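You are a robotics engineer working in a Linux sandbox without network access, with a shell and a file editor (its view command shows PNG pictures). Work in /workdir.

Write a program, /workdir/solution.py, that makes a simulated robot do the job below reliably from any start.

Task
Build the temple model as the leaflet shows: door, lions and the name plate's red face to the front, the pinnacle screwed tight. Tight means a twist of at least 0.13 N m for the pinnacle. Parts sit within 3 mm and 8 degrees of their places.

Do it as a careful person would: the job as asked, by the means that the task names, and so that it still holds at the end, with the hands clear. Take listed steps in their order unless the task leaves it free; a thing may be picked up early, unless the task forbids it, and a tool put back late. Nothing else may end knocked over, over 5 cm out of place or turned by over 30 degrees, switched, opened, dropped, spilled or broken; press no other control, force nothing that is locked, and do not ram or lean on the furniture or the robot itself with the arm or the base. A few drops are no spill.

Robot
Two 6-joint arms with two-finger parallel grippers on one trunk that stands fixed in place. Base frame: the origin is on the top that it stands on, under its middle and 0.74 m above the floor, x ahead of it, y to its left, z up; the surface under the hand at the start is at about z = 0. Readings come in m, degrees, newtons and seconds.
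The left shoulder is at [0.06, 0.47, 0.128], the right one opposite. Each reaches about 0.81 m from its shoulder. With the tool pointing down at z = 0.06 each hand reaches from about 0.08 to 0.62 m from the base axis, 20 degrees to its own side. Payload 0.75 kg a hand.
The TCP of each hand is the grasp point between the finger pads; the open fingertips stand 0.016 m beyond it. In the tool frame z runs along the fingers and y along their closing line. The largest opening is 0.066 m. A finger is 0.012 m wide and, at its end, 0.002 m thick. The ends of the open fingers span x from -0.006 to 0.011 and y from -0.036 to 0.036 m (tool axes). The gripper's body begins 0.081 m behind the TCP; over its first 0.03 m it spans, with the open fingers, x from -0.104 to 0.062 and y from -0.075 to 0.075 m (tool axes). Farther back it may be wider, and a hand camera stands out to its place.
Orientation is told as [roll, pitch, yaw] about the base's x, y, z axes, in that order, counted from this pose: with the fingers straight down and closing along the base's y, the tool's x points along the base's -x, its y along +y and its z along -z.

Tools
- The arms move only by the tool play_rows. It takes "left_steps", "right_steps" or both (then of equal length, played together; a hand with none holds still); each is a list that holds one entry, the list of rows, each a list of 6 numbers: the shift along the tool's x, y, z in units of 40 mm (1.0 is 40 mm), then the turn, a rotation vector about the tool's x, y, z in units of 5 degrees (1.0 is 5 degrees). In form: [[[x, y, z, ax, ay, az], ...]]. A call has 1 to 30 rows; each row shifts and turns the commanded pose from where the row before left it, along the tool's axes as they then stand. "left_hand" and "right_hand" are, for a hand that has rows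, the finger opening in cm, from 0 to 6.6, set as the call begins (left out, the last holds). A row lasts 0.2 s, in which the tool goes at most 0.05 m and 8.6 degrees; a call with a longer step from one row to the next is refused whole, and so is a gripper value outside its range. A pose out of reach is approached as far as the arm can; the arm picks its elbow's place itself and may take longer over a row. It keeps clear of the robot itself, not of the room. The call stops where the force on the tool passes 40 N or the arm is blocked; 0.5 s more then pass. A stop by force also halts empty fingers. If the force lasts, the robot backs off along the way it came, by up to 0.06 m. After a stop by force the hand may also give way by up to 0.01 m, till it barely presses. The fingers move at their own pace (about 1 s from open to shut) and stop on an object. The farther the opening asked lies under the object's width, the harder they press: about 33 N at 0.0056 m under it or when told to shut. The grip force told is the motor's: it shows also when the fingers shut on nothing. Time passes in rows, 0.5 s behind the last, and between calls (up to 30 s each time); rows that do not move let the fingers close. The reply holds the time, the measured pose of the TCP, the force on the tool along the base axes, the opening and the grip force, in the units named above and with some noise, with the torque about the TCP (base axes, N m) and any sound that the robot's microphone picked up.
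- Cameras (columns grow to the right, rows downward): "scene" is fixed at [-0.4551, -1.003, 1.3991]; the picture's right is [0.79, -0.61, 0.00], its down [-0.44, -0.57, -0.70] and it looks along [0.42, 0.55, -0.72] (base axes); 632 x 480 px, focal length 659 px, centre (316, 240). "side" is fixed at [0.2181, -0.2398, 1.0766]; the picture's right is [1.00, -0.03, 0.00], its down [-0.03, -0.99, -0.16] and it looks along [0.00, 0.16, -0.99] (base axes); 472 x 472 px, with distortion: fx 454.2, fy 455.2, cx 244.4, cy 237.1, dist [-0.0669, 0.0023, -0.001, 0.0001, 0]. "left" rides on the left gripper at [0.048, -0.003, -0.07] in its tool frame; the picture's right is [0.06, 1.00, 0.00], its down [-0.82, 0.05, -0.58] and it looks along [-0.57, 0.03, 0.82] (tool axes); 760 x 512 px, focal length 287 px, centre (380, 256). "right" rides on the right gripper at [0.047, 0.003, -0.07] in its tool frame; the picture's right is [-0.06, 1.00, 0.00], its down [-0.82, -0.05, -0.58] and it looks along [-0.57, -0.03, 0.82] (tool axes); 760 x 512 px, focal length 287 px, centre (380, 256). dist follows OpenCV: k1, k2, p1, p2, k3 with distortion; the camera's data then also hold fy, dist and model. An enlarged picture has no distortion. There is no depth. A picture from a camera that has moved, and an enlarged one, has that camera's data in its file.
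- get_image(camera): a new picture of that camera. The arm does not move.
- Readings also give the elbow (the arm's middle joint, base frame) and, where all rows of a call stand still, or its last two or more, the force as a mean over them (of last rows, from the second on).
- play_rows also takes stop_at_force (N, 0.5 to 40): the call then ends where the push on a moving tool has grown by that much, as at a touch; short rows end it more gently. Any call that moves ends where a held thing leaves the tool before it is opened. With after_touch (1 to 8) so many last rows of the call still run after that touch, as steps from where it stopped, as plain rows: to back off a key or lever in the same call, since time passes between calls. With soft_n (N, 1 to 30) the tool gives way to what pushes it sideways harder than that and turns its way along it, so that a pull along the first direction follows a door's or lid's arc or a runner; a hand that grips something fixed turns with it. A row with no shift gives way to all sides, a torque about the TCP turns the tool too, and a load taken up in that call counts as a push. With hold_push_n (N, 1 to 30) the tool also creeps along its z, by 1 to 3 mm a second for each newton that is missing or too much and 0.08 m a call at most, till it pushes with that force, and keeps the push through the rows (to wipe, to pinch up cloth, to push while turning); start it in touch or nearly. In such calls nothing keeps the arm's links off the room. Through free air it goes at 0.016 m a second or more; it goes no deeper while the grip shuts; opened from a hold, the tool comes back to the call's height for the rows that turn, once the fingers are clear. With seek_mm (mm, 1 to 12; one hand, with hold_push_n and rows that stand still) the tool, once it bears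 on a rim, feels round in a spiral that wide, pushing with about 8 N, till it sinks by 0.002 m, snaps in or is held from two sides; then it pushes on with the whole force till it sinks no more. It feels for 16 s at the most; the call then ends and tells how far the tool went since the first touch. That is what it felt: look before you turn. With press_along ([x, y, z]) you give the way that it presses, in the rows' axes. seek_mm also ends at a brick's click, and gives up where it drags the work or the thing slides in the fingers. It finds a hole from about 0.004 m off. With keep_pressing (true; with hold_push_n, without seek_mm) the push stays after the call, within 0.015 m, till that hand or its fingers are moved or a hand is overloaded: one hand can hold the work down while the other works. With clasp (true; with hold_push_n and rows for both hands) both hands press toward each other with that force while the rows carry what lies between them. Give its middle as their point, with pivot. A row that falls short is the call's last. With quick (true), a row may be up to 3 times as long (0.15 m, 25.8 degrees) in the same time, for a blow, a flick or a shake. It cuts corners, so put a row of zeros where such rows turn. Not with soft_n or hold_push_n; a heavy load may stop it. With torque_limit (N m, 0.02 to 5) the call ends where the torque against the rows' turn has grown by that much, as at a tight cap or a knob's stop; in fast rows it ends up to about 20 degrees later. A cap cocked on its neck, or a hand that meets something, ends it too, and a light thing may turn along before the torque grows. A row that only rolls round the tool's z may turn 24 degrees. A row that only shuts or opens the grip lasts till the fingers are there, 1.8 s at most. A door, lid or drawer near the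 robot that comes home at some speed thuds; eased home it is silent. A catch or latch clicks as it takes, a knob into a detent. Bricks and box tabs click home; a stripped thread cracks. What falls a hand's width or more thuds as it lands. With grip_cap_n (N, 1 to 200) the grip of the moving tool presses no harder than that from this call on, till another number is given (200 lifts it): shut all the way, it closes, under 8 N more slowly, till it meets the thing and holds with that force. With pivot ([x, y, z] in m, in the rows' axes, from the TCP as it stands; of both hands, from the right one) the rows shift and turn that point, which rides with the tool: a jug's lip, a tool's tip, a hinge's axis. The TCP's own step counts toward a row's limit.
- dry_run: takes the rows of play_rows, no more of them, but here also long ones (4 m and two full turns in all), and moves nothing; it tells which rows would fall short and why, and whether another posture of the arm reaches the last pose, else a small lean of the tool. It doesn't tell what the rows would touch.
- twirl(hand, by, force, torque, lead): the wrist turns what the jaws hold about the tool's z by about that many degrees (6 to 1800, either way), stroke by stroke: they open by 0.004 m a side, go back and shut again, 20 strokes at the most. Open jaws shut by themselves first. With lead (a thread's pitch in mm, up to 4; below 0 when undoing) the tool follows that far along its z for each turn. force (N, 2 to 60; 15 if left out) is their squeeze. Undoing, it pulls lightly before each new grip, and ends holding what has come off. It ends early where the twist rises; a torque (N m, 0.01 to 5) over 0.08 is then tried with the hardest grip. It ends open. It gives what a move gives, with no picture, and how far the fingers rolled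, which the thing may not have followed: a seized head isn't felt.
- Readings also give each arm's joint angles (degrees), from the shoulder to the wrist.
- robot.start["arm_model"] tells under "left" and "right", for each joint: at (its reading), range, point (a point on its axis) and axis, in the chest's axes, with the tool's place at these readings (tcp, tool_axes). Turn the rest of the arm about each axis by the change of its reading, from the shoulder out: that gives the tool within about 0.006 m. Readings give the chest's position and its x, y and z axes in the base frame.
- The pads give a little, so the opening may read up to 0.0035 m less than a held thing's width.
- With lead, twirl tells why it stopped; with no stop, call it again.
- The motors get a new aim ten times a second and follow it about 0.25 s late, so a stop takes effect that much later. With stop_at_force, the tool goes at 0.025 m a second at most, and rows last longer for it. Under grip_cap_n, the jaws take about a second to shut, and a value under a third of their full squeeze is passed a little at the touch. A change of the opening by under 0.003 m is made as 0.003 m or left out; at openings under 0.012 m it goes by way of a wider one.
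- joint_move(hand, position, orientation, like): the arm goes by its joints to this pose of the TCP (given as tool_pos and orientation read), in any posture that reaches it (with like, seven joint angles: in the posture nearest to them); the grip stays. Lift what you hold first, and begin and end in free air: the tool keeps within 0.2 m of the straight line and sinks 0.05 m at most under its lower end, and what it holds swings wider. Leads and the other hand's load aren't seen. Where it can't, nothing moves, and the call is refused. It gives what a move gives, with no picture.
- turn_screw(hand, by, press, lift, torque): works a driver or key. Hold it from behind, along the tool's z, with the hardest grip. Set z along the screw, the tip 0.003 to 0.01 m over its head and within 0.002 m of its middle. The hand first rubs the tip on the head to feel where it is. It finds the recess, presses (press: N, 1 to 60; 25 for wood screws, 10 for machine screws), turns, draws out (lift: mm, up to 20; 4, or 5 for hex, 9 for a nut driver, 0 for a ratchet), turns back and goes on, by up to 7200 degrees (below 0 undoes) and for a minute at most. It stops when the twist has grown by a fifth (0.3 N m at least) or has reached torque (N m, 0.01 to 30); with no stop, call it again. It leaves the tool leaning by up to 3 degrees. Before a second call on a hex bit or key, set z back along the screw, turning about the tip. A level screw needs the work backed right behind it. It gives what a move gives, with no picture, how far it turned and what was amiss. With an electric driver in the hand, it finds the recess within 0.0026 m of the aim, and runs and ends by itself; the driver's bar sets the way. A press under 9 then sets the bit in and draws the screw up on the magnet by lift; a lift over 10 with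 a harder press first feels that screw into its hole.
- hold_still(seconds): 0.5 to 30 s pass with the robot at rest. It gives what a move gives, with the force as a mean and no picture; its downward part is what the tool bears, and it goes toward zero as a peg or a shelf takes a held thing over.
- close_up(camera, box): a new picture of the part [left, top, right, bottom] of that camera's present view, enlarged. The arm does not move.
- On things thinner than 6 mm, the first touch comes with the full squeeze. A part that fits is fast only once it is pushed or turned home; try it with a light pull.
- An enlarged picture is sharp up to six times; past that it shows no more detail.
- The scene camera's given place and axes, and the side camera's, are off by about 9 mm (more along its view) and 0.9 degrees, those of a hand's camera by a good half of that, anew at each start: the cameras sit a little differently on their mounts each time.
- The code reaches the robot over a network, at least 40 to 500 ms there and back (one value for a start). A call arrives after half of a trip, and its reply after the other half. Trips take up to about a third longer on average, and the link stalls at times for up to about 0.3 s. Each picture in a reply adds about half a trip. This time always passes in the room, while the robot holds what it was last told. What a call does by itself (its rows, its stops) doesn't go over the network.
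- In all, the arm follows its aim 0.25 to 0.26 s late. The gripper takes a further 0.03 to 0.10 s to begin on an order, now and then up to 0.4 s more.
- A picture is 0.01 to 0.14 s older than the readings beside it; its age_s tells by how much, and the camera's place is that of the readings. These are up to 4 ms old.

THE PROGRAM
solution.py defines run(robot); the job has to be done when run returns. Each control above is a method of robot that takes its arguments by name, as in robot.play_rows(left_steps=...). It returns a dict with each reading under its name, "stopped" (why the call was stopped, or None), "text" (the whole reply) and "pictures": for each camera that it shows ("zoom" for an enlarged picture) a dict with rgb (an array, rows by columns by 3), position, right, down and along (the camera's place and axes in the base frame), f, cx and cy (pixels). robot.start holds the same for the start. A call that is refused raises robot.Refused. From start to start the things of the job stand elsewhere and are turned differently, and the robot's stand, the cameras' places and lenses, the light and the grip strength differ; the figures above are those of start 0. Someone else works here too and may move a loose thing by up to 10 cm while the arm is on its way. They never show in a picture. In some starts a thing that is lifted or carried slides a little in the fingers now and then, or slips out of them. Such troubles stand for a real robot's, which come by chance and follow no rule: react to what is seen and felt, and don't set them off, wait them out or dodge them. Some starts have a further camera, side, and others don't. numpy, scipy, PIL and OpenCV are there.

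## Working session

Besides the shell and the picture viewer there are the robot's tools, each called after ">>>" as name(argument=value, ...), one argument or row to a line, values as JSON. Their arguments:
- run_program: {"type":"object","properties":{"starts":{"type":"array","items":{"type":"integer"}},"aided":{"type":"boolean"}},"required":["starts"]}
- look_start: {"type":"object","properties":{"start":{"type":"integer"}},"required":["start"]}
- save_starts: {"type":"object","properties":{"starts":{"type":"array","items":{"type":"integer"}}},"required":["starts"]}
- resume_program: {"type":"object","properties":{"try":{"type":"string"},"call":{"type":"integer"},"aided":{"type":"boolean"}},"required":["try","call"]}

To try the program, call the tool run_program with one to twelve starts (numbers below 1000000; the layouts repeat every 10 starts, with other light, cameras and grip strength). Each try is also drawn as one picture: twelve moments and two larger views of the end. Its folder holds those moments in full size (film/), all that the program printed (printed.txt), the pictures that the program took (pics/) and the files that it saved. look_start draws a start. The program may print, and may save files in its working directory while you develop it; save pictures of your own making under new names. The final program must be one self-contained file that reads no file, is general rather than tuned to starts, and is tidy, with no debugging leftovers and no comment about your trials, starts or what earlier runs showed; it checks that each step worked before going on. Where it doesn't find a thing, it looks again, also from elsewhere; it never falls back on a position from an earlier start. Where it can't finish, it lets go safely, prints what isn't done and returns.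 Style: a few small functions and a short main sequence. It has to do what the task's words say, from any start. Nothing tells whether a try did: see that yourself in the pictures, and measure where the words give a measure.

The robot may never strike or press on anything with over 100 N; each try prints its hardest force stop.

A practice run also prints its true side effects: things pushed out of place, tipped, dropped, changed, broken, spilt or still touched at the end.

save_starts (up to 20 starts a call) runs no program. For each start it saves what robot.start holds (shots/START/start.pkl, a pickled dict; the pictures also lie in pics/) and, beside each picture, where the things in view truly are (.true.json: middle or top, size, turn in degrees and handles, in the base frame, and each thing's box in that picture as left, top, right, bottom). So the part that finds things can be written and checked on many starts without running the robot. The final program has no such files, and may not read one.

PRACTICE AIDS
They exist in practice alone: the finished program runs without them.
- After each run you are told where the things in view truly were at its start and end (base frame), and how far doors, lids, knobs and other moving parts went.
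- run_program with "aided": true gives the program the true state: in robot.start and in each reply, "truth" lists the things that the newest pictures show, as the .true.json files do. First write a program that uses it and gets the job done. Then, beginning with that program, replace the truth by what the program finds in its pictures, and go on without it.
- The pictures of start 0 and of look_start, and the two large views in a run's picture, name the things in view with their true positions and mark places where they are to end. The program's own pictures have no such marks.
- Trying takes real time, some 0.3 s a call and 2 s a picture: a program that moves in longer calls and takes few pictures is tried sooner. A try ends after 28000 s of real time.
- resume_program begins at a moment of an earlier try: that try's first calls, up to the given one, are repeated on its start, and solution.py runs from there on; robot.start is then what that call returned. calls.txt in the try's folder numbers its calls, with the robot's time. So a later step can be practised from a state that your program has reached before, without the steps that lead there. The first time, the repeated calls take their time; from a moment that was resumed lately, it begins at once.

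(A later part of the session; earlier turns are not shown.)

```bash
cd /workdir/dev; cat src/c_vision.py
```

```text
# ---------------------------------------------------------------- fitting shapes to pictures

def camera_pose(data):
    u, _, v = np.linalg.svd(np.c_[data['right'], data['down'], data['along']])
    return pose(np.array(data['position']) * 1000, u @ v)


def carried(frame, lever):
    """Takes a twist in a frame's axes to one in the room's axes, at a point this far from the frame's origin."""
    return np.block([[frame, np.cross(frame.T, lever).T], [0 * frame, frame]])


def doubt(shifts, turns, frame=np.eye(3), lever=(0, 0, 0)):
    """The covariance of a pose that may shift (mm) and turn (degrees) in a frame."""
    A = carried(frame, lever)
    return A @ np.diag(np.r_[np.ones(3) * shifts, np.ones(3) * turns * DEG] ** 2) @ A.T


class Body:
    """A shape at a pose in the room."""

    def __init__(self, shape, T, kind=None):
        self.shape, self.T, self.kind, self.placed = shape, T, kind, False

    @property
    def middle(self):
        return apply(self.T, self.shape.middle)

    @property
    def points(self):
        return apply(self.T, self.shape.points)

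    @property
    def upright(self):
        return self.T[2, 2] > 0.9


class View:
    """A hand camera's picture, with the arm's angles and the shapes that rode before the lens."""

    def __init__(self, data, arm, q):
        self.rgb = np.asarray(data['rgb'], np.uint8)
        self.f, self.centre = data['f'], np.array([data['cx'], data['cy']]) - 0.5
        self.size = np.array(self.rgb.shape[1::-1])
        self.arm, self.q, self.riders = arm, q, arm.riders()
        self.refresh()

    def refresh(self):
        """Takes up the arm's latest calibration."""
        self.T, tool = self.arm.camera(self.q), self.arm.tool(self.q)
        self.blind = [Body(shape, tool @ T) for shape, T in self.riders]

    def local(self, points):
        return (points - self.T[:3, 3]) @ self.T[:3, :3]

    def project(self, points):
        local = self.local(points)
        return local[..., :2] / np.maximum(local[..., 2:], 1) * self.f + self.centre

    def scale(self, point):
        """Pixels for each millimetre there."""
        local = self.local(point)
        return self.f / np.sqrt(norm(local) * max(local[2], 20))

    def sees(self, points, screens):
        pixels = self.project(points)
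        seen = ((pixels > 3) & (pixels < self.size - 4)).all(-1) & (self.local(points)[:, 2] > 10)
        seen[seen] = ~hidden(self.T[:3, 3], points[seen], screens)
        return seen


def hidden(eye, points, screens):
    found = np.zeros(len(points), bool)
    ray = unit(points - eye)
    for body in screens:
        near = ~found & (norm(np.cross(ray, body.middle - eye), axis=1) < body.shape.reach)
        if near.any():
            back = inv(body.T)
            found[near] = body.shape.hides(apply(back, eye), apply(back, points[near]))
    return found


def visible_edges(shape, eye, pitch):
    """Points and directions on the edges that show from the eye, in the shape's frame."""
    rows = shape.edges
    sight = unit(eye - rows[:, :3])
    face1, face2 = (sight * rows[:, 6:9]).sum(1), (sight * rows[:, 9:12]).sum(1)
    crease = ((rows[:, 6:9] * rows[:, 9:12]).sum(1) < 0.8) & (np.minimum(face1, face2) > 0.08)
    rim = face1 * face2 < 0
    length = rows[:, 12] * np.sqrt(1.001 - (sight * rows[:, 3:6]).sum(1) ** 2)
    keep = (crease | rim) & (spread(len(rows)) < length / pitch)
    keep[keep] = ~shape.hides(eye, rows[keep, :3])
    rows, sight, rim = rows[keep], sight[keep], rim[keep]
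    both = rows[:, 6:9] + rows[:, 9:12]
    outward = np.cross(sight, rows[:, 3:6])
    outward = unit(np.where(rim[:, None], outward * np.sign((outward * both).sum(1))[:, None], both))
    return rows[:, :3] + rows[:, 13:14] * (outward - both), rows[:, 3:6]


def outline(view, body, screens, spacing):
    """The body's visible edges: places in the room, pixels, and normals in the picture."""
    eye = apply(inv(body.T), view.T[:3, 3])
    points, along = visible_edges(body.shape, eye, spacing / view.scale(body.middle))
    points, along = apply(body.T, points), along @ body.T[:3, :3].T
    seen = view.sees(points, [b for b in [*view.blind, *screens] if b is not body])
    pixels = view.project(points[seen])
    return points[seen], pixels, unit(view.project(points[seen] + 0.1 * along[seen]) - pixels)[:, ::-1] * (1, -1)


def edge_offsets(view, pixels, normals, reach):
    """How far along each normal the picture's edge lies (pixels), and how clear it is (0 to 1)."""
    step = max(0.7, reach / 10)
    count = int(reach / step) + 2
    offsets = np.arange(-count, count + 1) * step
    line = pixels[:, None] + normals[:, None] * offsets[:, None]
    aside = normals[:, None, ::-1] * (1, -1)
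    profile = np.mean([cv2.remap(view.rgb, (line + k * aside).astype(np.float32), None, cv2.INTER_LINEAR,
                                 borderMode=cv2.BORDER_REPLICATE) for k in (-3, -1.5, 0, 1.5, 3)], axis=0, dtype=np.float32)
    slope = norm(profile[:, 2:] - profile[:, :-2], axis=2) / (profile[:, 1:-1].mean(2) + 60)
    before, here, after = slope[:, :-2], slope[:, 1:-1], slope[:, 2:]
    peak = (here >= before) & (here > after)
    clear = here ** 2 / (here ** 2 + 0.09 ** 2)
    merit = peak * clear * here ** 0.3 * np.exp(-(offsets[2:-2] / reach) ** 2 * 1.5)
    best = np.arange(len(pixels)), merit.argmax(1)
    fine = (after - before)[best] / (4 * here - 2 * before - 2 * after + 1e-9)[best]
    return offsets[2:-2][best[1]] + np.clip(fine, -0.5, 0.5) * step, (peak * clear)[best]


def edge_terms(view, body, screens, reach_mm):
    """Normal equations for the body's twist from one view, and for each edge point whether it was found."""
    scale = view.scale(body.middle)
    points, pixels, normals = outline(view, body, screens, np.clip(body.shape.reach * scale / 40, 3, 7))
    if len(points) < 5:
        return np.zeros((6, 6)), np.zeros(6), np.zeros(0)
    reach = max(2.0, reach_mm * scale)
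    offsets, clear = edge_offsets(view, pixels, normals, reach)
    local = view.local(points)
    pull = np.c_[normals, -(normals * local[:, :2]).sum(1) / local[:, 2]] * (view.f / local[:, 2:]) @ view.T[:3, :3].T
    J = np.c_[pull, np.cross(points - body.T[:3, 3], pull)]
    weight = clear / (1 + (offsets / (0.3 * reach)) ** 2) ** 2 / np.hypot(0.8, 0.2 * scale) ** 2 * min(1, 45 / len(points))
    return J.T @ (J * weight[:, None]), J.T @ (offsets * weight), clear * (np.abs(offsets) < max(1.0, 0.3 * scale))


def fit(views, body, screens, covariance, reach=2.5):
    """Moves the body till its edges lie on the pictures' edges; returns the share of them that were found."""
    first, prior = body.T, inv(covariance)
    for distance in np.geomspace(reach, 0.55, 5 + int(1.5 * reach)):
        H, g, found = zip(*[edge_terms(view, body, screens, distance) for view in views])
        H, g, found = sum(H), sum(g), np.concatenate(found)
        body.T = nudged(body.T, 1.25 * np.linalg.solve(H + prior, g + prior @ gap(first, body.T)))
    return found.sum() / (len(found) + 8)


def refit(view, body, screens, covariance, tries, good=0.62):
    """Fits, and again from poses round the best so far, till one matches well."""
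    best = fit([view], body, screens, covariance)
    for twist in RANDOM.multivariate_normal(np.zeros(6), covariance / 2, tries):
        if best > good:
            break
        trial = Body(body.shape, nudged(body.T, twist))
        match = fit([view], trial, screens, covariance, 4)
        if match > best + 0.03:
            best, body.T = match, trial.T
    return best
```

```bash
cd /workdir/dev; cat src/d_kin.py src/e_arm.py
```

```text
# ---------------------------------------------------------------- kinematics

DOWN = np.diag([-1.0, 1, -1])
MOVING = [0, 1, 3, 4, 5, 6]


class Chain:
    """One arm's geometry; the left arm's angles are mirrored so that both share the formulas."""

    def __init__(self, start, hand):
        model = start['arm_model'][hand]
        points = np.array(model['point'])[MOVING] * 1000
        self.sign = np.where([1, 0, 0, 1, 0, 1], np.sign(model['axis'][0][2]), 1.0)
        self.limits = np.sort(np.array(model['range'])[MOVING] * self.sign[:, None] * DEG)
        self.shoulder = np.array(start['chest position']) * 1000 + points[1]
        upper = points[2] - points[1]
        self.upper, self.fore = norm(upper), norm(points[4] - points[2])
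        self.tool = norm(np.array(model['tcp']) * 1000 - points[4])
        self.bend = np.arctan2(upper @ np.cross(model['axis'][1], UP), upper[2]) - model['at'][1] * DEG

    def frames(self, q):
        """Points on the six axes, the axes, and the tool's pose."""
        R, p, points, axes = np.eye(3), self.shoulder, [], []
        upper = self.upper * np.array([np.sin(self.bend), 0, np.cos(self.bend)])
        links = (0 * UP, upper, 0 * UP, self.fore * UP, 0 * UP, self.tool * UP)
        for angle, axis, link in zip(q, np.eye(3)[[2, 1, 1, 2, 1, 2]], links):
            points.append(p)
            axes.append(R @ axis)
            R = R @ rot(axis * angle)
            p = p + R @ link
        return np.array(points), np.array(axes), pose(p, R)

    def forward(self, q):
        return self.frames(q)[2]

    def jacobian(self, q, point=(0, 0, 0)):
        points, axes, T = self.frames(q)
        return np.c_[np.cross(axes, apply(T, point) - points), axes].T

    def refine(self, q, T):
        """Angles near q that give the pose more exactly."""
        weight = np.array([1, 1, 1, 100, 100, 100])
        J = self.jacobian(q) * weight[:, None]
        return q + np.linalg.solve(J.T @ J + 10 * np.eye(6), J.T @ (gap(T, self.forward(q)) * weight))

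    def inverse(self, T):
        """Angles with the elbow up, for one pose or an array of them; out of reach the arm is straight."""
        x, y, z = np.moveaxis(T[..., :3, 3] - self.tool * T[..., :3, 2] - self.shoulder, -1, 0)
        span = np.clip(np.sqrt(x * x + y * y + z * z), 50, self.upper + self.fore - 0.001)
        lean, waist = np.arctan2(np.hypot(x, y), z), np.arctan2(y, x)
        upper = lean - np.arccos((span ** 2 + self.upper ** 2 - self.fore ** 2) / (2 * span * self.upper))
        fore = lean + np.arccos((span ** 2 + self.fore ** 2 - self.upper ** 2) / (2 * span * self.fore))
        cw, sw, cf, sf = np.cos(waist), np.sin(waist), np.cos(fore), np.sin(fore)
        axes = np.array([[cw * cf, sw * cf, -sf], [-sw, cw, 0 * cw], [cw * sf, sw * sf, cf]])
        R = np.einsum('ij...,...jk->ik...', axes, T[..., :3, :3])
        return np.stack([waist, upper - self.bend, fore - upper + self.bend, np.arctan2(R[1, 2], R[0, 2]),
                         np.arccos(np.clip(R[2, 2], -1, 1)), np.arctan2(R[2, 1], -R[2, 0])], -1)

    def levers(self, q):
        """Gravity's lever on each joint (m)."""
        _, shoulder, elbow, roll, pitch, _ = np.moveaxis(q, -1, 0)
        sf, cf, zero = np.sin(shoulder + elbow), np.cos(shoulder + elbow), 0 * roll
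        return np.stack([zero, self.upper * np.sin(shoulder + self.bend) + self.fore * sf, self.fore * sf,
                         -self.tool * sf * np.sin(pitch) * np.sin(roll),
                         self.tool * (cf * np.sin(pitch) + sf * np.cos(pitch) * np.cos(roll)), zero], -1) / 1000

    def strain(self, q):
        """How awkward a posture is: 0 is easy, infinite is too near a limit or a singular pose."""
        elbow, roll, pitch = (q[..., 2] - self.bend) / DEG, np.abs(q[..., 3]) / DEG, q[..., 4] / DEG
        slack = np.minimum(q - self.limits[:, 0], self.limits[:, 1] - q).min(-1) / DEG
        cost = np.maximum(0, 34 - elbow) / 10 + np.maximum(0, 30 - pitch) / 15 + np.maximum(0, 15 - slack) / 10
        return np.where((elbow > 13) & (elbow < 140) & (pitch > 14) & (roll < 100) & (slack > 5), cost, np.inf)


def read_pose(reply, hand):
    R = Rotation.from_euler('xyz', reply[hand + '_orientation'], degrees=True).as_matrix() @ DOWN
    return pose(np.array(reply[hand + '_tool_pos']) * 1000, R)


# ---------------------------------------------------------------- one arm

SAG = np.array([0, -2.4, -1.4, -2.4, -1.3, 0]) * DEG
FRICTION = np.array([0.11, 0.08, 0.3, 0.14, 0.15, 0.16]) * DEG
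LOAD_FRICTION = np.array([0, 1.42, 0, 0, 0, 0]) * DEG
SCATTER = 0.12 * DEG
SUBSETS = np.array(list(itertools.product((0, 1), repeat=6))[1:], float)
OPEN = 66


class Trouble(Exception):
    """A step did not work."""


class Arm:
    """Angles q are those that the motors read; poses are true ones, by way of the calibration.

    The calibration holds 6 joint offsets, 6 joints' flex, the camera's twist on its mount and the stand's twist."""

    SPREAD = np.r_[np.array([1, 1, 1, 3, 3, 3, 0.01, 1.2, 1.2, 1, 1, 0.01]) * DEG, 5, 5, 6, np.full(3, 0.5 * DEG),
                   1.5, 1.5, 1.5, np.full(3, 0.25 * DEG)]

    def __init__(self, robot, hand):
        self.robot, self.hand, self.chain = robot, hand, Chain(robot.start, hand)
        self.mount = inv(read_pose(robot.start, hand)) @ camera_pose(robot.start['pictures'][hand])
        self.lens = {key: robot.start['pictures'][hand][key] for key in ('f', 'cx', 'cy')}
        self.errors, self.lead, self.load = np.zeros(24), np.zeros((2, 6)), None
        self.table = np.zeros(2)
        self.read(robot.start)
        self.aim, self.synced = self.q, False

    def read(self, reply):
        rough = np.array(reply[self.hand + '_joint angles'])[MOVING] * DEG * self.chain.sign
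        self.q = self.chain.refine(rough, read_pose(reply, self.hand))
        self.width = reply[self.hand + '_width'] * 1000
        self.reply = reply

    # -------- calibrated kinematics

    @property
    def stand(self):
        return nudged(pose(self.chain.shoulder), self.errors[18:]) @ pose(-self.chain.shoulder)

    def true_angles(self, q):
        return q + self.errors[:6] + self.errors[6:12] * self.chain.levers(q)

    def tool(self, q=None):
        return self.stand @ self.chain.forward(self.true_angles(self.q if q is None else q))

    @property
    def eye(self):
        """The camera's pose in the tool's frame."""
        return nudged(self.mount, self.errors[12:18])

    def camera(self, q):
        return self.tool(q) @ self.eye

    def solve(self, T):
        q = self.chain.inverse(inv(self.stand) @ T)
        return 2 * q - self.true_angles(q)

    def sensitivity(self, q, point):
        """The twist, about a point, that each calibration value gives to the camera."""
        points, axes, T = self.chain.frames(self.true_angles(q))
        joints = np.c_[np.cross(axes, point - points), axes].T
        mount = carried(T[:3, :3], point - apply(T, self.eye[:3, 3]))
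        return np.c_[joints, joints * self.chain.levers(q), mount, carried(np.eye(3), point - self.chain.shoulder)]

    @property
    def twist(self):
        """The torque (N m) against the wrist's clockwise turn."""
        return -np.dot(self.reply[self.hand + '_torque'], self.chain.forward(self.q)[:3, 2])

    def riders(self):
        held = [(self.load.shape, self.load.T)] if self.load else []
        return [(fingers(round(self.width)), np.eye(4))] + held

    # -------- pictures

    def picture(self, box):
        data = self.robot.close_up(camera=self.hand, box=box)['pictures']['zoom']
        return View(data, self, self.chain.refine(self.q, camera_pose(data) @ inv(self.mount)))

    def snap(self, points, margin):
        """A picture, enlarged on these points of the room."""
        local = apply(inv(self.camera(self.q)), points)
        centre, depth = np.array([self.lens['cx'], self.lens['cy']]), np.maximum(local[:, 2:], 20)
        pixels, pad = local[:, :2] / depth * self.lens['f'] + centre, margin / depth * self.lens['f']
        low, high = np.clip((pixels - pad).min(0), 0, 2 * centre), np.clip((pixels + pad).max(0), 0, 2 * centre)
        half = centre * max(1 / 6, *((high - low) / 2 / centre))
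        middle = np.clip((low + high) / 2, half, 2 * centre - half)
        return self.picture([int(round(v)) for v in (*(middle - half), *(middle + half))])

    # -------- motion

    def command(self, q, way):
        """The motors' aim that brings the joints to q when they move this way (-1 to 1)."""
        levers = self.chain.levers(q)
        down, up = self.lead + np.outer((-1, 1), FRICTION + LOAD_FRICTION * np.abs(levers))
        return q + SAG * levers + (up + down) / 2 + way * (up - down) / 2

    def sync(self):
        """Sets the commanded pose anew, in free air."""
        self.aim = self.command(self.q, 0)
        T = self.chain.forward(self.aim)
        angles = Rotation.from_matrix(T[:3, :3] @ DOWN).as_euler('xyz', degrees=True)
        like = np.insert(self.aim * self.chain.sign / DEG, 2, 0)
        self.read(self.robot.joint_move(hand=self.hand, position=(T[:3, 3] / 1000).tolist(),
                                        orientation=angles.tolist(), like=like.tolist()))
        self.synced = True

    def play(self, aims, **options):
        """Sends the motors through these aims, a row each; False if the robot stopped on the way."""
        rows = []
        for aim in aims:
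            step = inv(self.chain.forward(self.aim)) @ self.chain.forward(aim)
            parts = int(max(norm(step[:3, 3]) / 46, norm(rotvec(step[:3, :3])) / DEG / 8.2)) + 1
            poses = [self.chain.forward(q) for q in np.linspace(self.aim, aim, parts + 1)]
            steps = [inv(a) @ b for a, b in zip(poses, poses[1:])]
            rows += [np.r_[s[:3, 3] / 40, rotvec(s[:3, :3]) / DEG / 5].round(6).tolist() for s in steps]
            self.aim = aim
        for first in range(0, len(rows), 30):
            self.read(self.robot.play_rows(**{self.hand + '_steps': [rows[first:first + 30]]}, **options))
            if self.reply['stopped']:
                self.aim, self.synced = self.q, False
                return False
        return True

    def follow(self, path, speed=32.0, free=True, **options):
        """Goes through joint angles at up to so many mm a row. A free arm comes to rest at the end and learns its friction."""
        path = np.vstack([self.q] + [np.linspace(a, b, 7)[1:] for a, b in zip([self.q, *path], path)])
        poses = [self.chain.forward(q) for q in path]
        steps = np.array([gap(a, b) for a, b in zip(poses, poses[1:])])
        length = np.r_[0, np.cumsum(np.maximum(norm(steps[:, :3], axis=1) / speed, norm(steps[:, 3:], axis=1) / DEG / 7) + 1e-6)]
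        count = int(length[-1] + min(1.5, 2 * length[-1])) + 1
        pace = np.minimum(1, (np.minimum(np.arange(count), np.arange(count)[::-1]) + 0.7) / 2.2)
        marks = np.r_[0, np.cumsum(pace)] / pace.sum() * length[-1]
        goals = np.array([np.interp(marks, length, column) for column in path.T]).T
        ways = np.clip(np.diff(goals, axis=0) / (0.04 * DEG), -1, 1)
        aims = [self.command(q, way) for q, way in zip(goals[1:], ways)]
        if not self.play(aims + aims[-1:] + [self.command(path[-1], 0)] * free, **options):
            return False
        if free:
            self.learn(path[-1], ways[-1])
        return True

    def learn(self, goal, way):
        self.lead += 0.3 * np.clip(goal - self.q, -0.5 * DEG, 0.5 * DEG) * np.array([way <= -1, way >= 1])

    def line(self, T, start=None):
        """Joint angles along the straight way to a pose."""
        start = self.tool() if start is None else start
        twist = gap(T, start)
        shares = np.linspace(0, 1, int(norm(twist[:3]) / 12 + norm(twist[3:]) / DEG / 6) + 2)[1:]
        return self.solve(np.array([nudged(start, twist * share) for share in shares]))

    def settle(self, T, point, weight):
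        """Nudges as few joints as will do till a point of the tool is where the pose has it, the weighted error under 1."""
        for _ in range(10):
            error = weight @ gap(T @ pose(point), self.tool() @ pose(point))
            if norm(error) < 1:
                return True
            J = weight @ self.chain.jacobian(self.true_angles(self.q), point) * SUBSETS[:, None]
            steps = np.linalg.solve(J.transpose(0, 2, 1) @ J + np.eye(6) / (3 * DEG) ** 2, J.transpose(0, 2, 1) @ error[:, None])
            left = ((error - (J @ steps)[..., 0]) ** 2).sum(1) + (J ** 2).sum((1, 2)) * SCATTER ** 2 * 0.6
            step = steps[left.argmin(), :, 0]
            goal, way = self.q + step, np.sign(step.round(6))
            pulse = self.command(goal, np.where(way == 0, (0, -0.4, 0, 0, 0, 0), way))
            if not self.play([pulse, pulse, self.command(goal, 0)]):
                return False
            self.learn(goal, way)
        return False

    def relax(self):
        """Takes the push off what the hand bears on."""
        self.play([self.command(self.q, 0)])

    def grip(self, width, rows=1, **options):
        self.play([self.aim] * rows, **{self.hand + '_hand': round(min(width, OPEN) / 10, 2)}, **options)
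```

```bash
cd /workdir/dev; cat src/f_scene.py src/g_plan.py src/h_search.py
```

```text
# ---------------------------------------------------------------- what stands where

ON_TABLE = doubt((4, 4, 0.05), (0.05, 0.05, 10))
WALL = 740


def spheres(a, b, radius):
    points = np.linspace(a, b, int(norm(np.subtract(b, a)) / radius * 2) + 2)
    return np.c_[points, np.full(len(points), radius)]


def from_segment(cloud, a, b):
    along = np.clip((cloud[:, :3] - a) @ (b - a) / norm(b - a) ** 2, 0, 1)
    return norm(cloud[:, :3] - a - np.outer(along, b - a), axis=1) - cloud[:, 3]


class Sighting:
    """A body's pose as one picture has it, in the camera's frame, and how well."""

    def __init__(self, view, body, screens, landmark):
        H, g, _ = edge_terms(view, body, screens, 0.55)
        covariance = inv(H + inv(doubt(10, 10)))
        T, ray = nudged(body.T, covariance @ g), body.middle - view.T[:3, 3]
        blur = 0.12 / min(body.shape.reach, 60)
        covariance += doubt(0.15, 0.06 + blur / DEG, lever=T[:3, 3] - body.middle)
        covariance[:3, :3] += np.outer(ray, ray) * blur ** 2
        self.weight = np.linalg.cholesky(inv(covariance)).T
        self.arm, self.q, self.T, self.landmark = view.arm, view.q, inv(view.T) @ T, landmark

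    def terms(self):
        """The weighted miss, and how it changes with the landmark's twist and with the arm's calibration."""
        frame = self.arm.camera(self.q) if self.landmark else self.arm.eye
        seen = frame @ self.T
        if self.landmark:
            return self.weight @ gap(seen, self.landmark.T), self.weight, -self.weight @ self.arm.sensitivity(self.q, seen[:3, 3])
        R = self.arm.tool(self.q)[:3, :3]
        weight, J = self.weight @ carried(R, (0, 0, 0)), np.zeros((6, 24))
        J[:, 12:18] = carried(np.eye(3), -frame[:3, 3])
        return weight @ gap(seen, np.eye(4)), None, -weight @ J


class Scene:
    """The things on the table, and the sightings from which they and the arms' calibrations are reckoned."""

    def __init__(self, arms):
        self.arms, self.things, self.sightings, self.lost, self.base = arms, [], [], [], None

    def add(self, kind, T, covariance=ON_TABLE):
        body = Body(kind.shape, T, kind)
        body.expected, body.prior = T, inv(covariance)
        self.things.append(body)
        return body

    def move(self, body, T, covariance=ON_TABLE):
        """A thing that has been moved begins anew as a landmark."""
        self.things.remove(body)
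        return self.add(body.kind, T, covariance)

    def around(self, body):
        return [other for other in self.things if other is not body]

    def adjust(self, rounds=2):
        """Least squares over the calibrations and the landmarks, with little weight on stray sightings."""
        marks = list(dict.fromkeys(s.landmark for s in self.sightings if s.landmark))
        span = {arm: np.arange(24) + 24 * k for k, arm in enumerate(self.arms)}
        span.update({mark: np.arange(6) + 48 + 6 * k for k, mark in enumerate(marks)})
        for _ in range(rounds):
            H = block_diag(*[np.diag(Arm.SPREAD ** -2)] * 2, *[mark.prior for mark in marks])
            g = H @ np.concatenate([-arm.errors for arm in self.arms] + [gap(mark.expected, mark.T) for mark in marks])
            for sighting in self.sightings:
                miss, by_mark, by_arm = sighting.terms()
                at, J = span[sighting.arm], by_arm
                if sighting.landmark:
                    at, J = np.r_[at, span[sighting.landmark]], np.c_[J, by_mark]
                sighting.miss = norm(miss)
                trust = 1 / np.sqrt(1 + miss @ miss / 16)
                H[np.ix_(at, at)] += trust * J.T @ J
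                g[at] += trust * J.T @ miss
            step = np.linalg.solve(H, g)
            for arm in self.arms:
                arm.errors = arm.errors + step[span[arm]]
            for mark in marks:
                mark.T = nudged(mark.T, step[span[mark]])

    def other(self, arm):
        return self.arms[arm is self.arms[0]]

    def obstacles(self, arm, without=(), alone=False):
        """Spheres (x, y, z, radius) on all that this arm has to keep clear of; alone, the other arm is taken to be away."""
        fixed = [spheres((0, 0, 20), (0, 0, 40), 52), spheres((0, 0, 60), (-150, 0, 560), 40)]
        fixed += [spheres(a.chain.shoulder * (1, 1, 0) - (100, 0, 0), a.chain.shoulder * (1, 1, 0), 115) for a in self.arms]
        if not alone:
            points, _, T = self.other(arm).chain.frames(self.other(arm).q)
            fixed += [spheres(points[1], points[2], 60), spheres(points[2], points[4], 60),
                      spheres(points[4], apply(T, (0, 0, -90)), 112)]
        clouds = [apply(b.T, b.shape.cloud) for b in self.things if b not in without]
        return np.vstack(fixed + [np.c_[cloud, np.zeros(len(cloud))] for cloud in clouds])


def clearance(arm, q, width, cloud, load=None, enough=40, floor=True):
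    """How far the arm stays from the table, the wall and the obstacles. Only the fingers and the load may come close."""
    points, _, T = arm.chain.frames(arm.true_angles(q))
    T = arm.stand @ T
    high = cloud[cloud[:, 2] + cloud[:, 3] > min(points[2, 2], points[4, 2]) - 55 - enough]
    least = min(enough, from_segment(high, points[2], points[4]).min(initial=np.inf) - 55)
    local = (cloud[:, :3] - T[:3, 3]) @ T[:3, :3]
    solids = [(s, 0) for s in fingers(round(width)).solids] + [(s, 6) for s in GRIPPER_BODY] + [(load, 0)] * bool(load)
    close = norm(local - (0, 0, -80), axis=1) - cloud[:, 3] < 200 + enough
    local, radii = local[close], cloud[close, 3]
    for solid, berth in solids:
        corners = apply(T, solid.points)
        near = norm(local - solid.middle, axis=1) - radii < solid.reach + enough
        gaps = -solid.depth(local[near]) - radii[near]
        least = min(least, min(corners[:, 2].min() if floor else np.inf, WALL - corners[:, 0].max(), gaps.min(initial=np.inf)) - berth)
    return least


# ---------------------------------------------------------------- planning

SIGHT = rot([0, -12 * DEG, 0])
LEANS = np.array([5, 10, 17, 25, 35, 44, 52, 60, 70, 90, 107])


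@functools.lru_cache(None)
def grasps_of(kind):
    """Tool poses in the part's frame, and the part's width at each. The pinnacle's axis is kept on the tool's."""
    rows = []
    for point, angles, width in kind.grips:
        for angle, lean in itertools.product(angles, np.r_[0, LEANS, -LEANS] * DEG):
            R = rot(UP * angle * DEG) @ DOWN @ rot([0, lean, 0])
            pads = PADS * (kind is not PINNACLE or abs(lean) > 20 * DEG, 1, 1)
            rows.append((pose(point + UP * 2.5 * abs(np.sin(2 * lean)) - R @ pads, R), width))
    return np.array([T for T, _ in rows]), np.array([width for _, width in rows])


def backed(T, distance):
    return T @ pose((0, 0, -distance))


def standoff(kind):
    """How far the hand backs off from a grasp to be clear of the part."""
    return kind.shape.size[2] - kind.grips[0][0][2] + 28


def held_solid(kind, T):
    return Solid(apply(T, kind.hull.points))


class Moves:
    """The cost of holding a part at each of some poses, for each arm and grasp; the room is consulted on demand."""

    def __init__(self, scene, body, poses, rise):
        self.scene, self.body, self.poses, self.rise = scene, body, np.array(poses), rise
        self.grasps, self.widths = grasps_of(body.kind)
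        tools = self.poses[:, None] @ self.grasps
        lean = np.arccos(np.clip(-tools[..., 2, 2], -1, 1)) / DEG
        self.cost = np.array([self.strain(arm, tools) for arm in scene.arms]) + np.where(lean < 62, (lean / 30) ** 2, np.inf)
        self.known = np.isinf(self.cost)
        self.clouds = [scene.obstacles(arm, [body], alone=True) for arm in scene.arms]

    def stations(self, arm, tools):
        return [arm.solve(T) for T in (tools, lifted(tools, self.rise), backed(tools, standoff(self.body.kind)))]

    def strain(self, arm, tools):
        at, above, near = self.stations(arm, tools)
        leap = np.maximum(np.abs(above - at), np.abs(near - at)).max(-1) > 40 * DEG
        return np.where(leap, np.inf, arm.chain.strain(at) + (arm.chain.strain(above) + arm.chain.strain(near)) / 4)

    def confirm(self, a, p, g):
        """Adds the cost of coming near other things; True if that was known before."""
        if self.known[a, p, g]:
            return True
        arm, cloud, width, kind = self.scene.arms[a], self.clouds[a], self.widths[g], self.body.kind
        at, above, near = self.stations(arm, self.poses[p] @ self.grasps[g])
        own = apply(self.poses[p], kind.shape.cloud)
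        tight = clearance(arm, at, width + 10, np.vstack([cloud, np.c_[own, np.zeros(len(own))]]))
        around = min(clearance(arm, q, width + 12, cloud[cloud[:, 2] > self.poses[p][2, 3] + 8], floor=False) for q in (at, above, near))
        self.cost[a, p, g] += np.inf if min(tight, around) < 0.5 else max(0, 8 - around) / 4
        self.known[a, p, g] = True
        return False


def free_spots(scene, body, around, radius):
    """Places on the table with room for the part and for the fingers."""
    grid = np.mgrid[-radius:radius + 1:35, -radius:radius + 1:35].reshape(2, -1).T + around[:2]
    grid = grid[(grid[:, 0] > 70) & (grid[:, 0] < 600) & (np.abs(grid[:, 1]) < 520)]
    cloud = np.vstack([scene.obstacles(arm, [body], alone=True)[::3] for arm in scene.arms])
    cloud = cloud[cloud[:, 2] - cloud[:, 3] < 120]
    room = np.array([(norm(cloud[:, :2] - spot, axis=1) - cloud[:, 3]).min() for spot in grid])
    return grid[room > norm(body.shape.size[:2]) / 2 + 22]


def plan_move(scene, body, goals, rise, stopovers=()):
    """The arm, the grasp and the pose of the next move: to a goal, or to a stopover from which a goal is in reach."""
    here, there = Moves(scene, body, [body.T], 25), Moves(scene, body, goals, rise)
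    via = Moves(scene, body, stopovers, 25) if len(stopovers) else None
    while True:
        last = there.cost.min(1)
        total, legs = here.cost[:, 0] + last, []
        if via:
            onward = via.cost + last[:, None]
            detour = via.cost + onward.min((0, 2))[:, None] + 4
            total = here.cost[:, 0] + np.minimum(last, detour.min(1))
        a, g = np.unravel_index(total.argmin(), total.shape)
        if np.isinf(total[a, g]):
            return None
        b, h = a, g
        if via and detour[a, :, g].min() < last[a, g]:
            spot = detour[a, :, g].argmin()
            b, h = np.unravel_index(onward[:, spot].argmin(), total.shape)
            legs = [(via, a, spot, g), (via, b, spot, h)]
        legs += [(there, b, there.cost[b, :, h].argmin(), h), (here, a, 0, g)]
        if all(moves.confirm(*index) for moves, *index in legs):
            return scene.arms[a], g, legs[0][0].poses[legs[0][2]], legs[0][0] is there


def hoisted(arm, q, height, pull):
    """The posture with the tool at least this high, drawn toward the shoulder as far as that takes."""
    T = arm.tool(q)
    inward = unit((arm.chain.shoulder - T[:3, 3]) * (1, 1, 0))
    T = lifted(T, max(0, height - T[2, 3]))
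    options = arm.solve(np.array([pose(inward * d) @ T for d in range(pull, pull + 200, 15)]))
    easy = (arm.chain.strain(options) < 2.5) & (np.abs(options - q).max(1) < 90 * DEG)
    return options[easy.argmax()] if easy.any() else q - (0, (height - arm.tool(q)[2, 3] > 0) * 12 * DEG, 0, 0, 0, 0)


def plan_route(scene, arm, goal):
    """Postures that lead to the goal over and around all things, or None."""
    cloud, load = scene.obstacles(arm), arm.load and held_solid(arm.load.kind, arm.load.T)
    ends = [(arm.tool(q)[:3, 3], clearance(arm, q, arm.width, cloud, load)) for q in (arm.q, goal)]

    def is_free(q):
        at = arm.tool(q)[:3, 3]
        need = min(25, *[room - 3 + 0.15 * norm(at - end) for end, room in ends])
        return clearance(arm, q, arm.width, cloud, load, need) >= need

    hangs = 16 if load is None else max(16, load.points[:, 2].max())
    for height, pull in sorted(itertools.product(range(100, 341, 40), (0, 70, 140)), key=sum):
        path = [arm.q, hoisted(arm, arm.q, height + hangs, pull), hoisted(arm, goal, height + hangs, pull), goal]
        trial = [q for a, b in zip(path, path[1:]) for q in np.linspace(a, b, int(norm((b - a) * (5, 5, 4, 2, 2, 1)) * 5) + 2)[1:]]
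        if all(is_free(trial[k]) for k in spread(len(trial)).argsort()[::-1]):
            return path[1:]
    return None


def viewpoints(arm, target, distance, lowest=35, count=600):
    """Postures in which the camera has the target before it, clear of the fingers, and where the camera then is."""
    angles = RANDOM.uniform((-180, 90 + lowest, -180), (180, 178, 180), (count, 3))
    R = Rotation.from_euler('ZYZ', angles, degrees=True).as_matrix()
    eyes = target - R[:, :, 2] * RANDOM.uniform(distance, 1.4 * distance, (count, 1))
    T = np.tile(np.eye(4), (count, 1, 1))
    T[:, :3, :3] = R @ SIGHT.T
    T[:, :3, 3] = eyes - T[:, :3, :3] @ arm.eye[:3, 3]
    q = arm.solve(T)
    usable = (arm.chain.strain(q) < 3) & (T[:, 2, 2] < -0.3)
    return q[usable], eyes[usable]


# ---------------------------------------------------------------- searching pictures for a shape

BINS = 8
HUES = {GOLD: [(-0.25, -0.1), (-0.12, -0.33), (0.03, -0.5), (0.17, -0.38), (0.2, -0.65), (0.3, -0.8), (0.2, -0.9), (0.3, -1.1)],
        RED: [(0.33, 0.12), (0.45, 0.02), (0.55, -0.15), (0.7, -0.12), (0.8, -0.25), (0.65, -0.3)], PALE: [(-0.17, 0.24), (-0.28, 0.38)],
        DARK: [(-0.06, 0.27), (0.07, 0.18), (0.2, 0.05)], WOOD: [(0.03, -0.13), (0.15, -0.25)],
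        COPPER: [(0.2, -0.1), (0.37, -0.18), (0.53, -0.3), (0.6, -0.5), (0.6, -0.7)]}


def chroma(rgb):
    """Red and blue against green, which neither shade nor exposure changes much."""
    logs = np.log(np.asarray(rgb, np.float32) + 8)
    return logs[..., ::2] - logs[..., 1:2]


@functools.lru_cache(None)
def colour_table():
    """How like each colour, and last how like the table top, a chroma is; chromas count from the table top's."""
    hues = np.moveaxis(np.mgrid[-60:61, -60:61], 0, -1) / 50
    bare = np.exp(-(hues ** 2).sum(-1) / 0.08 ** 2)
    near = [np.exp(-((hues[:, :, None] - HUES[colour]) ** 2).sum(-1).min(-1) / 0.15 ** 2) for colour in sorted(HUES)]
    return np.array([*(np.array(near) * (1 - bare)), bare], np.float32)


def edge_maps(rgb, slack):
    """For each direction of the normal, how much more an edge within so many pixels runs that way than any other."""
    smooth = cv2.GaussianBlur(np.asarray(rgb, np.float32), (0, 0), 0.8)
    slope = cv2.Sobel(smooth, -1, 1, 0, ksize=1) + 1j * cv2.Sobel(smooth, -1, 0, 1, ksize=1)
    double = (slope ** 2).sum(2) / (smooth.mean(2) + 60) ** 2
    clear, angle = np.abs(double) / (np.abs(double) + 0.11 ** 2), np.angle(double)
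    maps = [clear * np.exp(2.5 * (np.cos(angle - 2 * np.pi * k / BINS) - 1)) for k in range(BINS)]
    maps = np.array([cv2.GaussianBlur(cv2.dilate(m, np.ones((3, 3))), (0, 0), slack / 2) for m in maps])
    return maps - 0.7 * maps.mean(0)


class Window:
    """The part of a view round some points, as maps of edges and colours; known things are blanked out."""

    def __init__(self, view, points, slack, known):
        pixels, scale = view.project(points), min(view.scale(points.mean(0)), view.f / 60)
        self.view, self.low = view, np.clip(pixels.min(0), 0, view.size - 40).astype(int)
        high = np.clip(pixels.max(0), self.low + 40, view.size).astype(int)
        self.zoom, self.slack = np.clip(2.5 / (slack * scale), 0.1, 1), np.clip(slack * scale, 1.7, 2.5)
        self.rgb = cv2.resize(view.rgb[self.low[1]:high[1], self.low[0]:high[0]], None, fx=self.zoom, fy=self.zoom,
                              interpolation=cv2.INTER_AREA)
        free = np.ones(self.rgb.shape[:2], np.float32)
        for body in [*view.blind, *known]:
            for solid in body.shape.solids:
                corners = apply(body.T, solid.points)
                if view.local(corners)[:, 2].max() > 10:
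                    cv2.fillConvexPoly(free, cv2.convexHull(np.clip(self.pixels(corners), -2e4, 2e4).astype(np.int32)), 0)
        self.free = cv2.erode(free, np.ones((3, 3)), borderValue=0)
        hue = np.clip((chroma(cv2.GaussianBlur(self.rgb, (0, 0), 0.8)) - view.arm.table) * 50 + 60.5, 0, 120).astype(int)
        self.colours = colour_table()[:, hue[..., 0], hue[..., 1]]

    def edges(self):
        return edge_maps(self.rgb, self.slack)

    def pixels(self, points):
        return (self.view.project(points) - self.low + 0.5) * self.zoom - 0.5

    def read(self, maps, layers, points, shifts):
        """For each shift of the points, the mean of what their layers hold, and the share of them that show."""
        pixels = np.clip(self.pixels(points + shifts[:, None]) + 0.5, 0, np.array(self.free.shape[::-1]) - 1).astype(int)
        u, v = pixels[..., 0], pixels[..., 1]
        free = self.free[v, u]
        return np.array([(maps[layers, v, u] * free).sum(1), free.sum(1)]) / max(1, len(points))

    def scores(self, shape, T, shifts):
        """Edge and colour evidence for the shape at each shift from a pose."""
        eye = apply(inv(T), self.view.T[:3, 3])
        points, along = visible_edges(shape, eye, shape.reach / 10)
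        points, faces = apply(T, points), visible_faces(shape, eye, 70)
        du, dv = (self.pixels(points + along @ T[:3, :3].T * 0.1) - self.pixels(points)).T
        return [self.read(self.edges, np.round(np.arctan2(du, -dv) / np.pi * BINS).astype(int) % BINS, points, shifts),
                self.read(self.colours, faces[:, 7].astype(int), apply(T, faces[:, :3]), shifts)]


def visible_faces(shape, eye, count):
    rows = shape.faces
    area = np.maximum(0, (unit(eye - rows[:, :3]) * rows[:, 3:6]).sum(1)) * rows[:, 6]
    rows = rows[spread(len(rows)) * area.sum() < area * count]
    return rows[~shape.hides(eye, rows[:, :3])]


def grid(radius, step, axes=2):
    """Shifts that fill a disc, or a ball."""
    steps = np.arange(-int(radius / step), int(radius / step) + 1) * step
    shifts = np.array(list(itertools.product(steps, steps, steps if axes == 3 else [0])), float)
    return shifts[norm(shifts, axis=1) <= radius]


def turns_of(T, degrees):
    return [nudged(T, np.r_[0, 0, 0, UP * turn * DEG]) for turn in degrees]


def search(views, shape, poses, shifts, slack, known=()):
    """The best score of the shape in any of the poses and shifted by any of the shifts, and the pose that has it."""
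    points = np.vstack([apply(T, shape.points) for T in poses])
    span = box(*zip(points.min(0) + shifts.min(0) - 4, points.max(0) + shifts.max(0) + 4)).points
    windows = [Window(view, span, slack, known) for view in views]
    sums = np.array([np.sum([window.scores(shape, T, shifts) for window in windows], axis=0) for T in poses])
    score = (sums[:, :, 0] / (sums[:, :, 1] + 0.3) * [[2], [0.5]]).sum(1)
    best, shift = np.unravel_index(score.argmax(), score.shape)
    return score.max(), pose(shifts[shift]) @ poses[best]


def likely_places(views, kind, cells, known):
    """The cells at which the views show something with the part's colours and with bare table round it, best first."""
    faces = visible_faces(kind.shape, np.array([-300, -400, 1000]), 24)
    spin = Rotation.from_rotvec(np.outer(spread(len(faces)), 2 * np.pi * UP))
    points, halo = spin.apply(faces[:, :3]), spin.apply((norm(kind.shape.size[:2]) / 2 + 6, 0, 0))[:13]
    sums = np.zeros((3, 2, len(cells)))
    for view in views:
        seen = view.sees(cells, [])
        if seen.any():
            window = Window(view, np.vstack([cells[seen], cells[seen] + 60 * UP]), 4, known)
            sums[..., seen] += [window.read(window.colours, layers, where, cells[seen])
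                                for layers, where in ((faces[:, 7].astype(int), points), (-1, points), (-1, halo))]
    own, bare, around = sums[:, 0] / (sums[:, 1] + 0.3)
    score = (own + 0.2) * np.maximum(0, around - bare) * around
    for body in known:
        score[body.shape.depth(apply(inv(body.T), cells + UP)) > -5] = 0
    while score.max() > 0.01:
        place = cells[score.argmax()]
        score[norm(cells - place, axis=1) < max(22, 0.5 * kind.shape.reach)] = 0
        yield place
```

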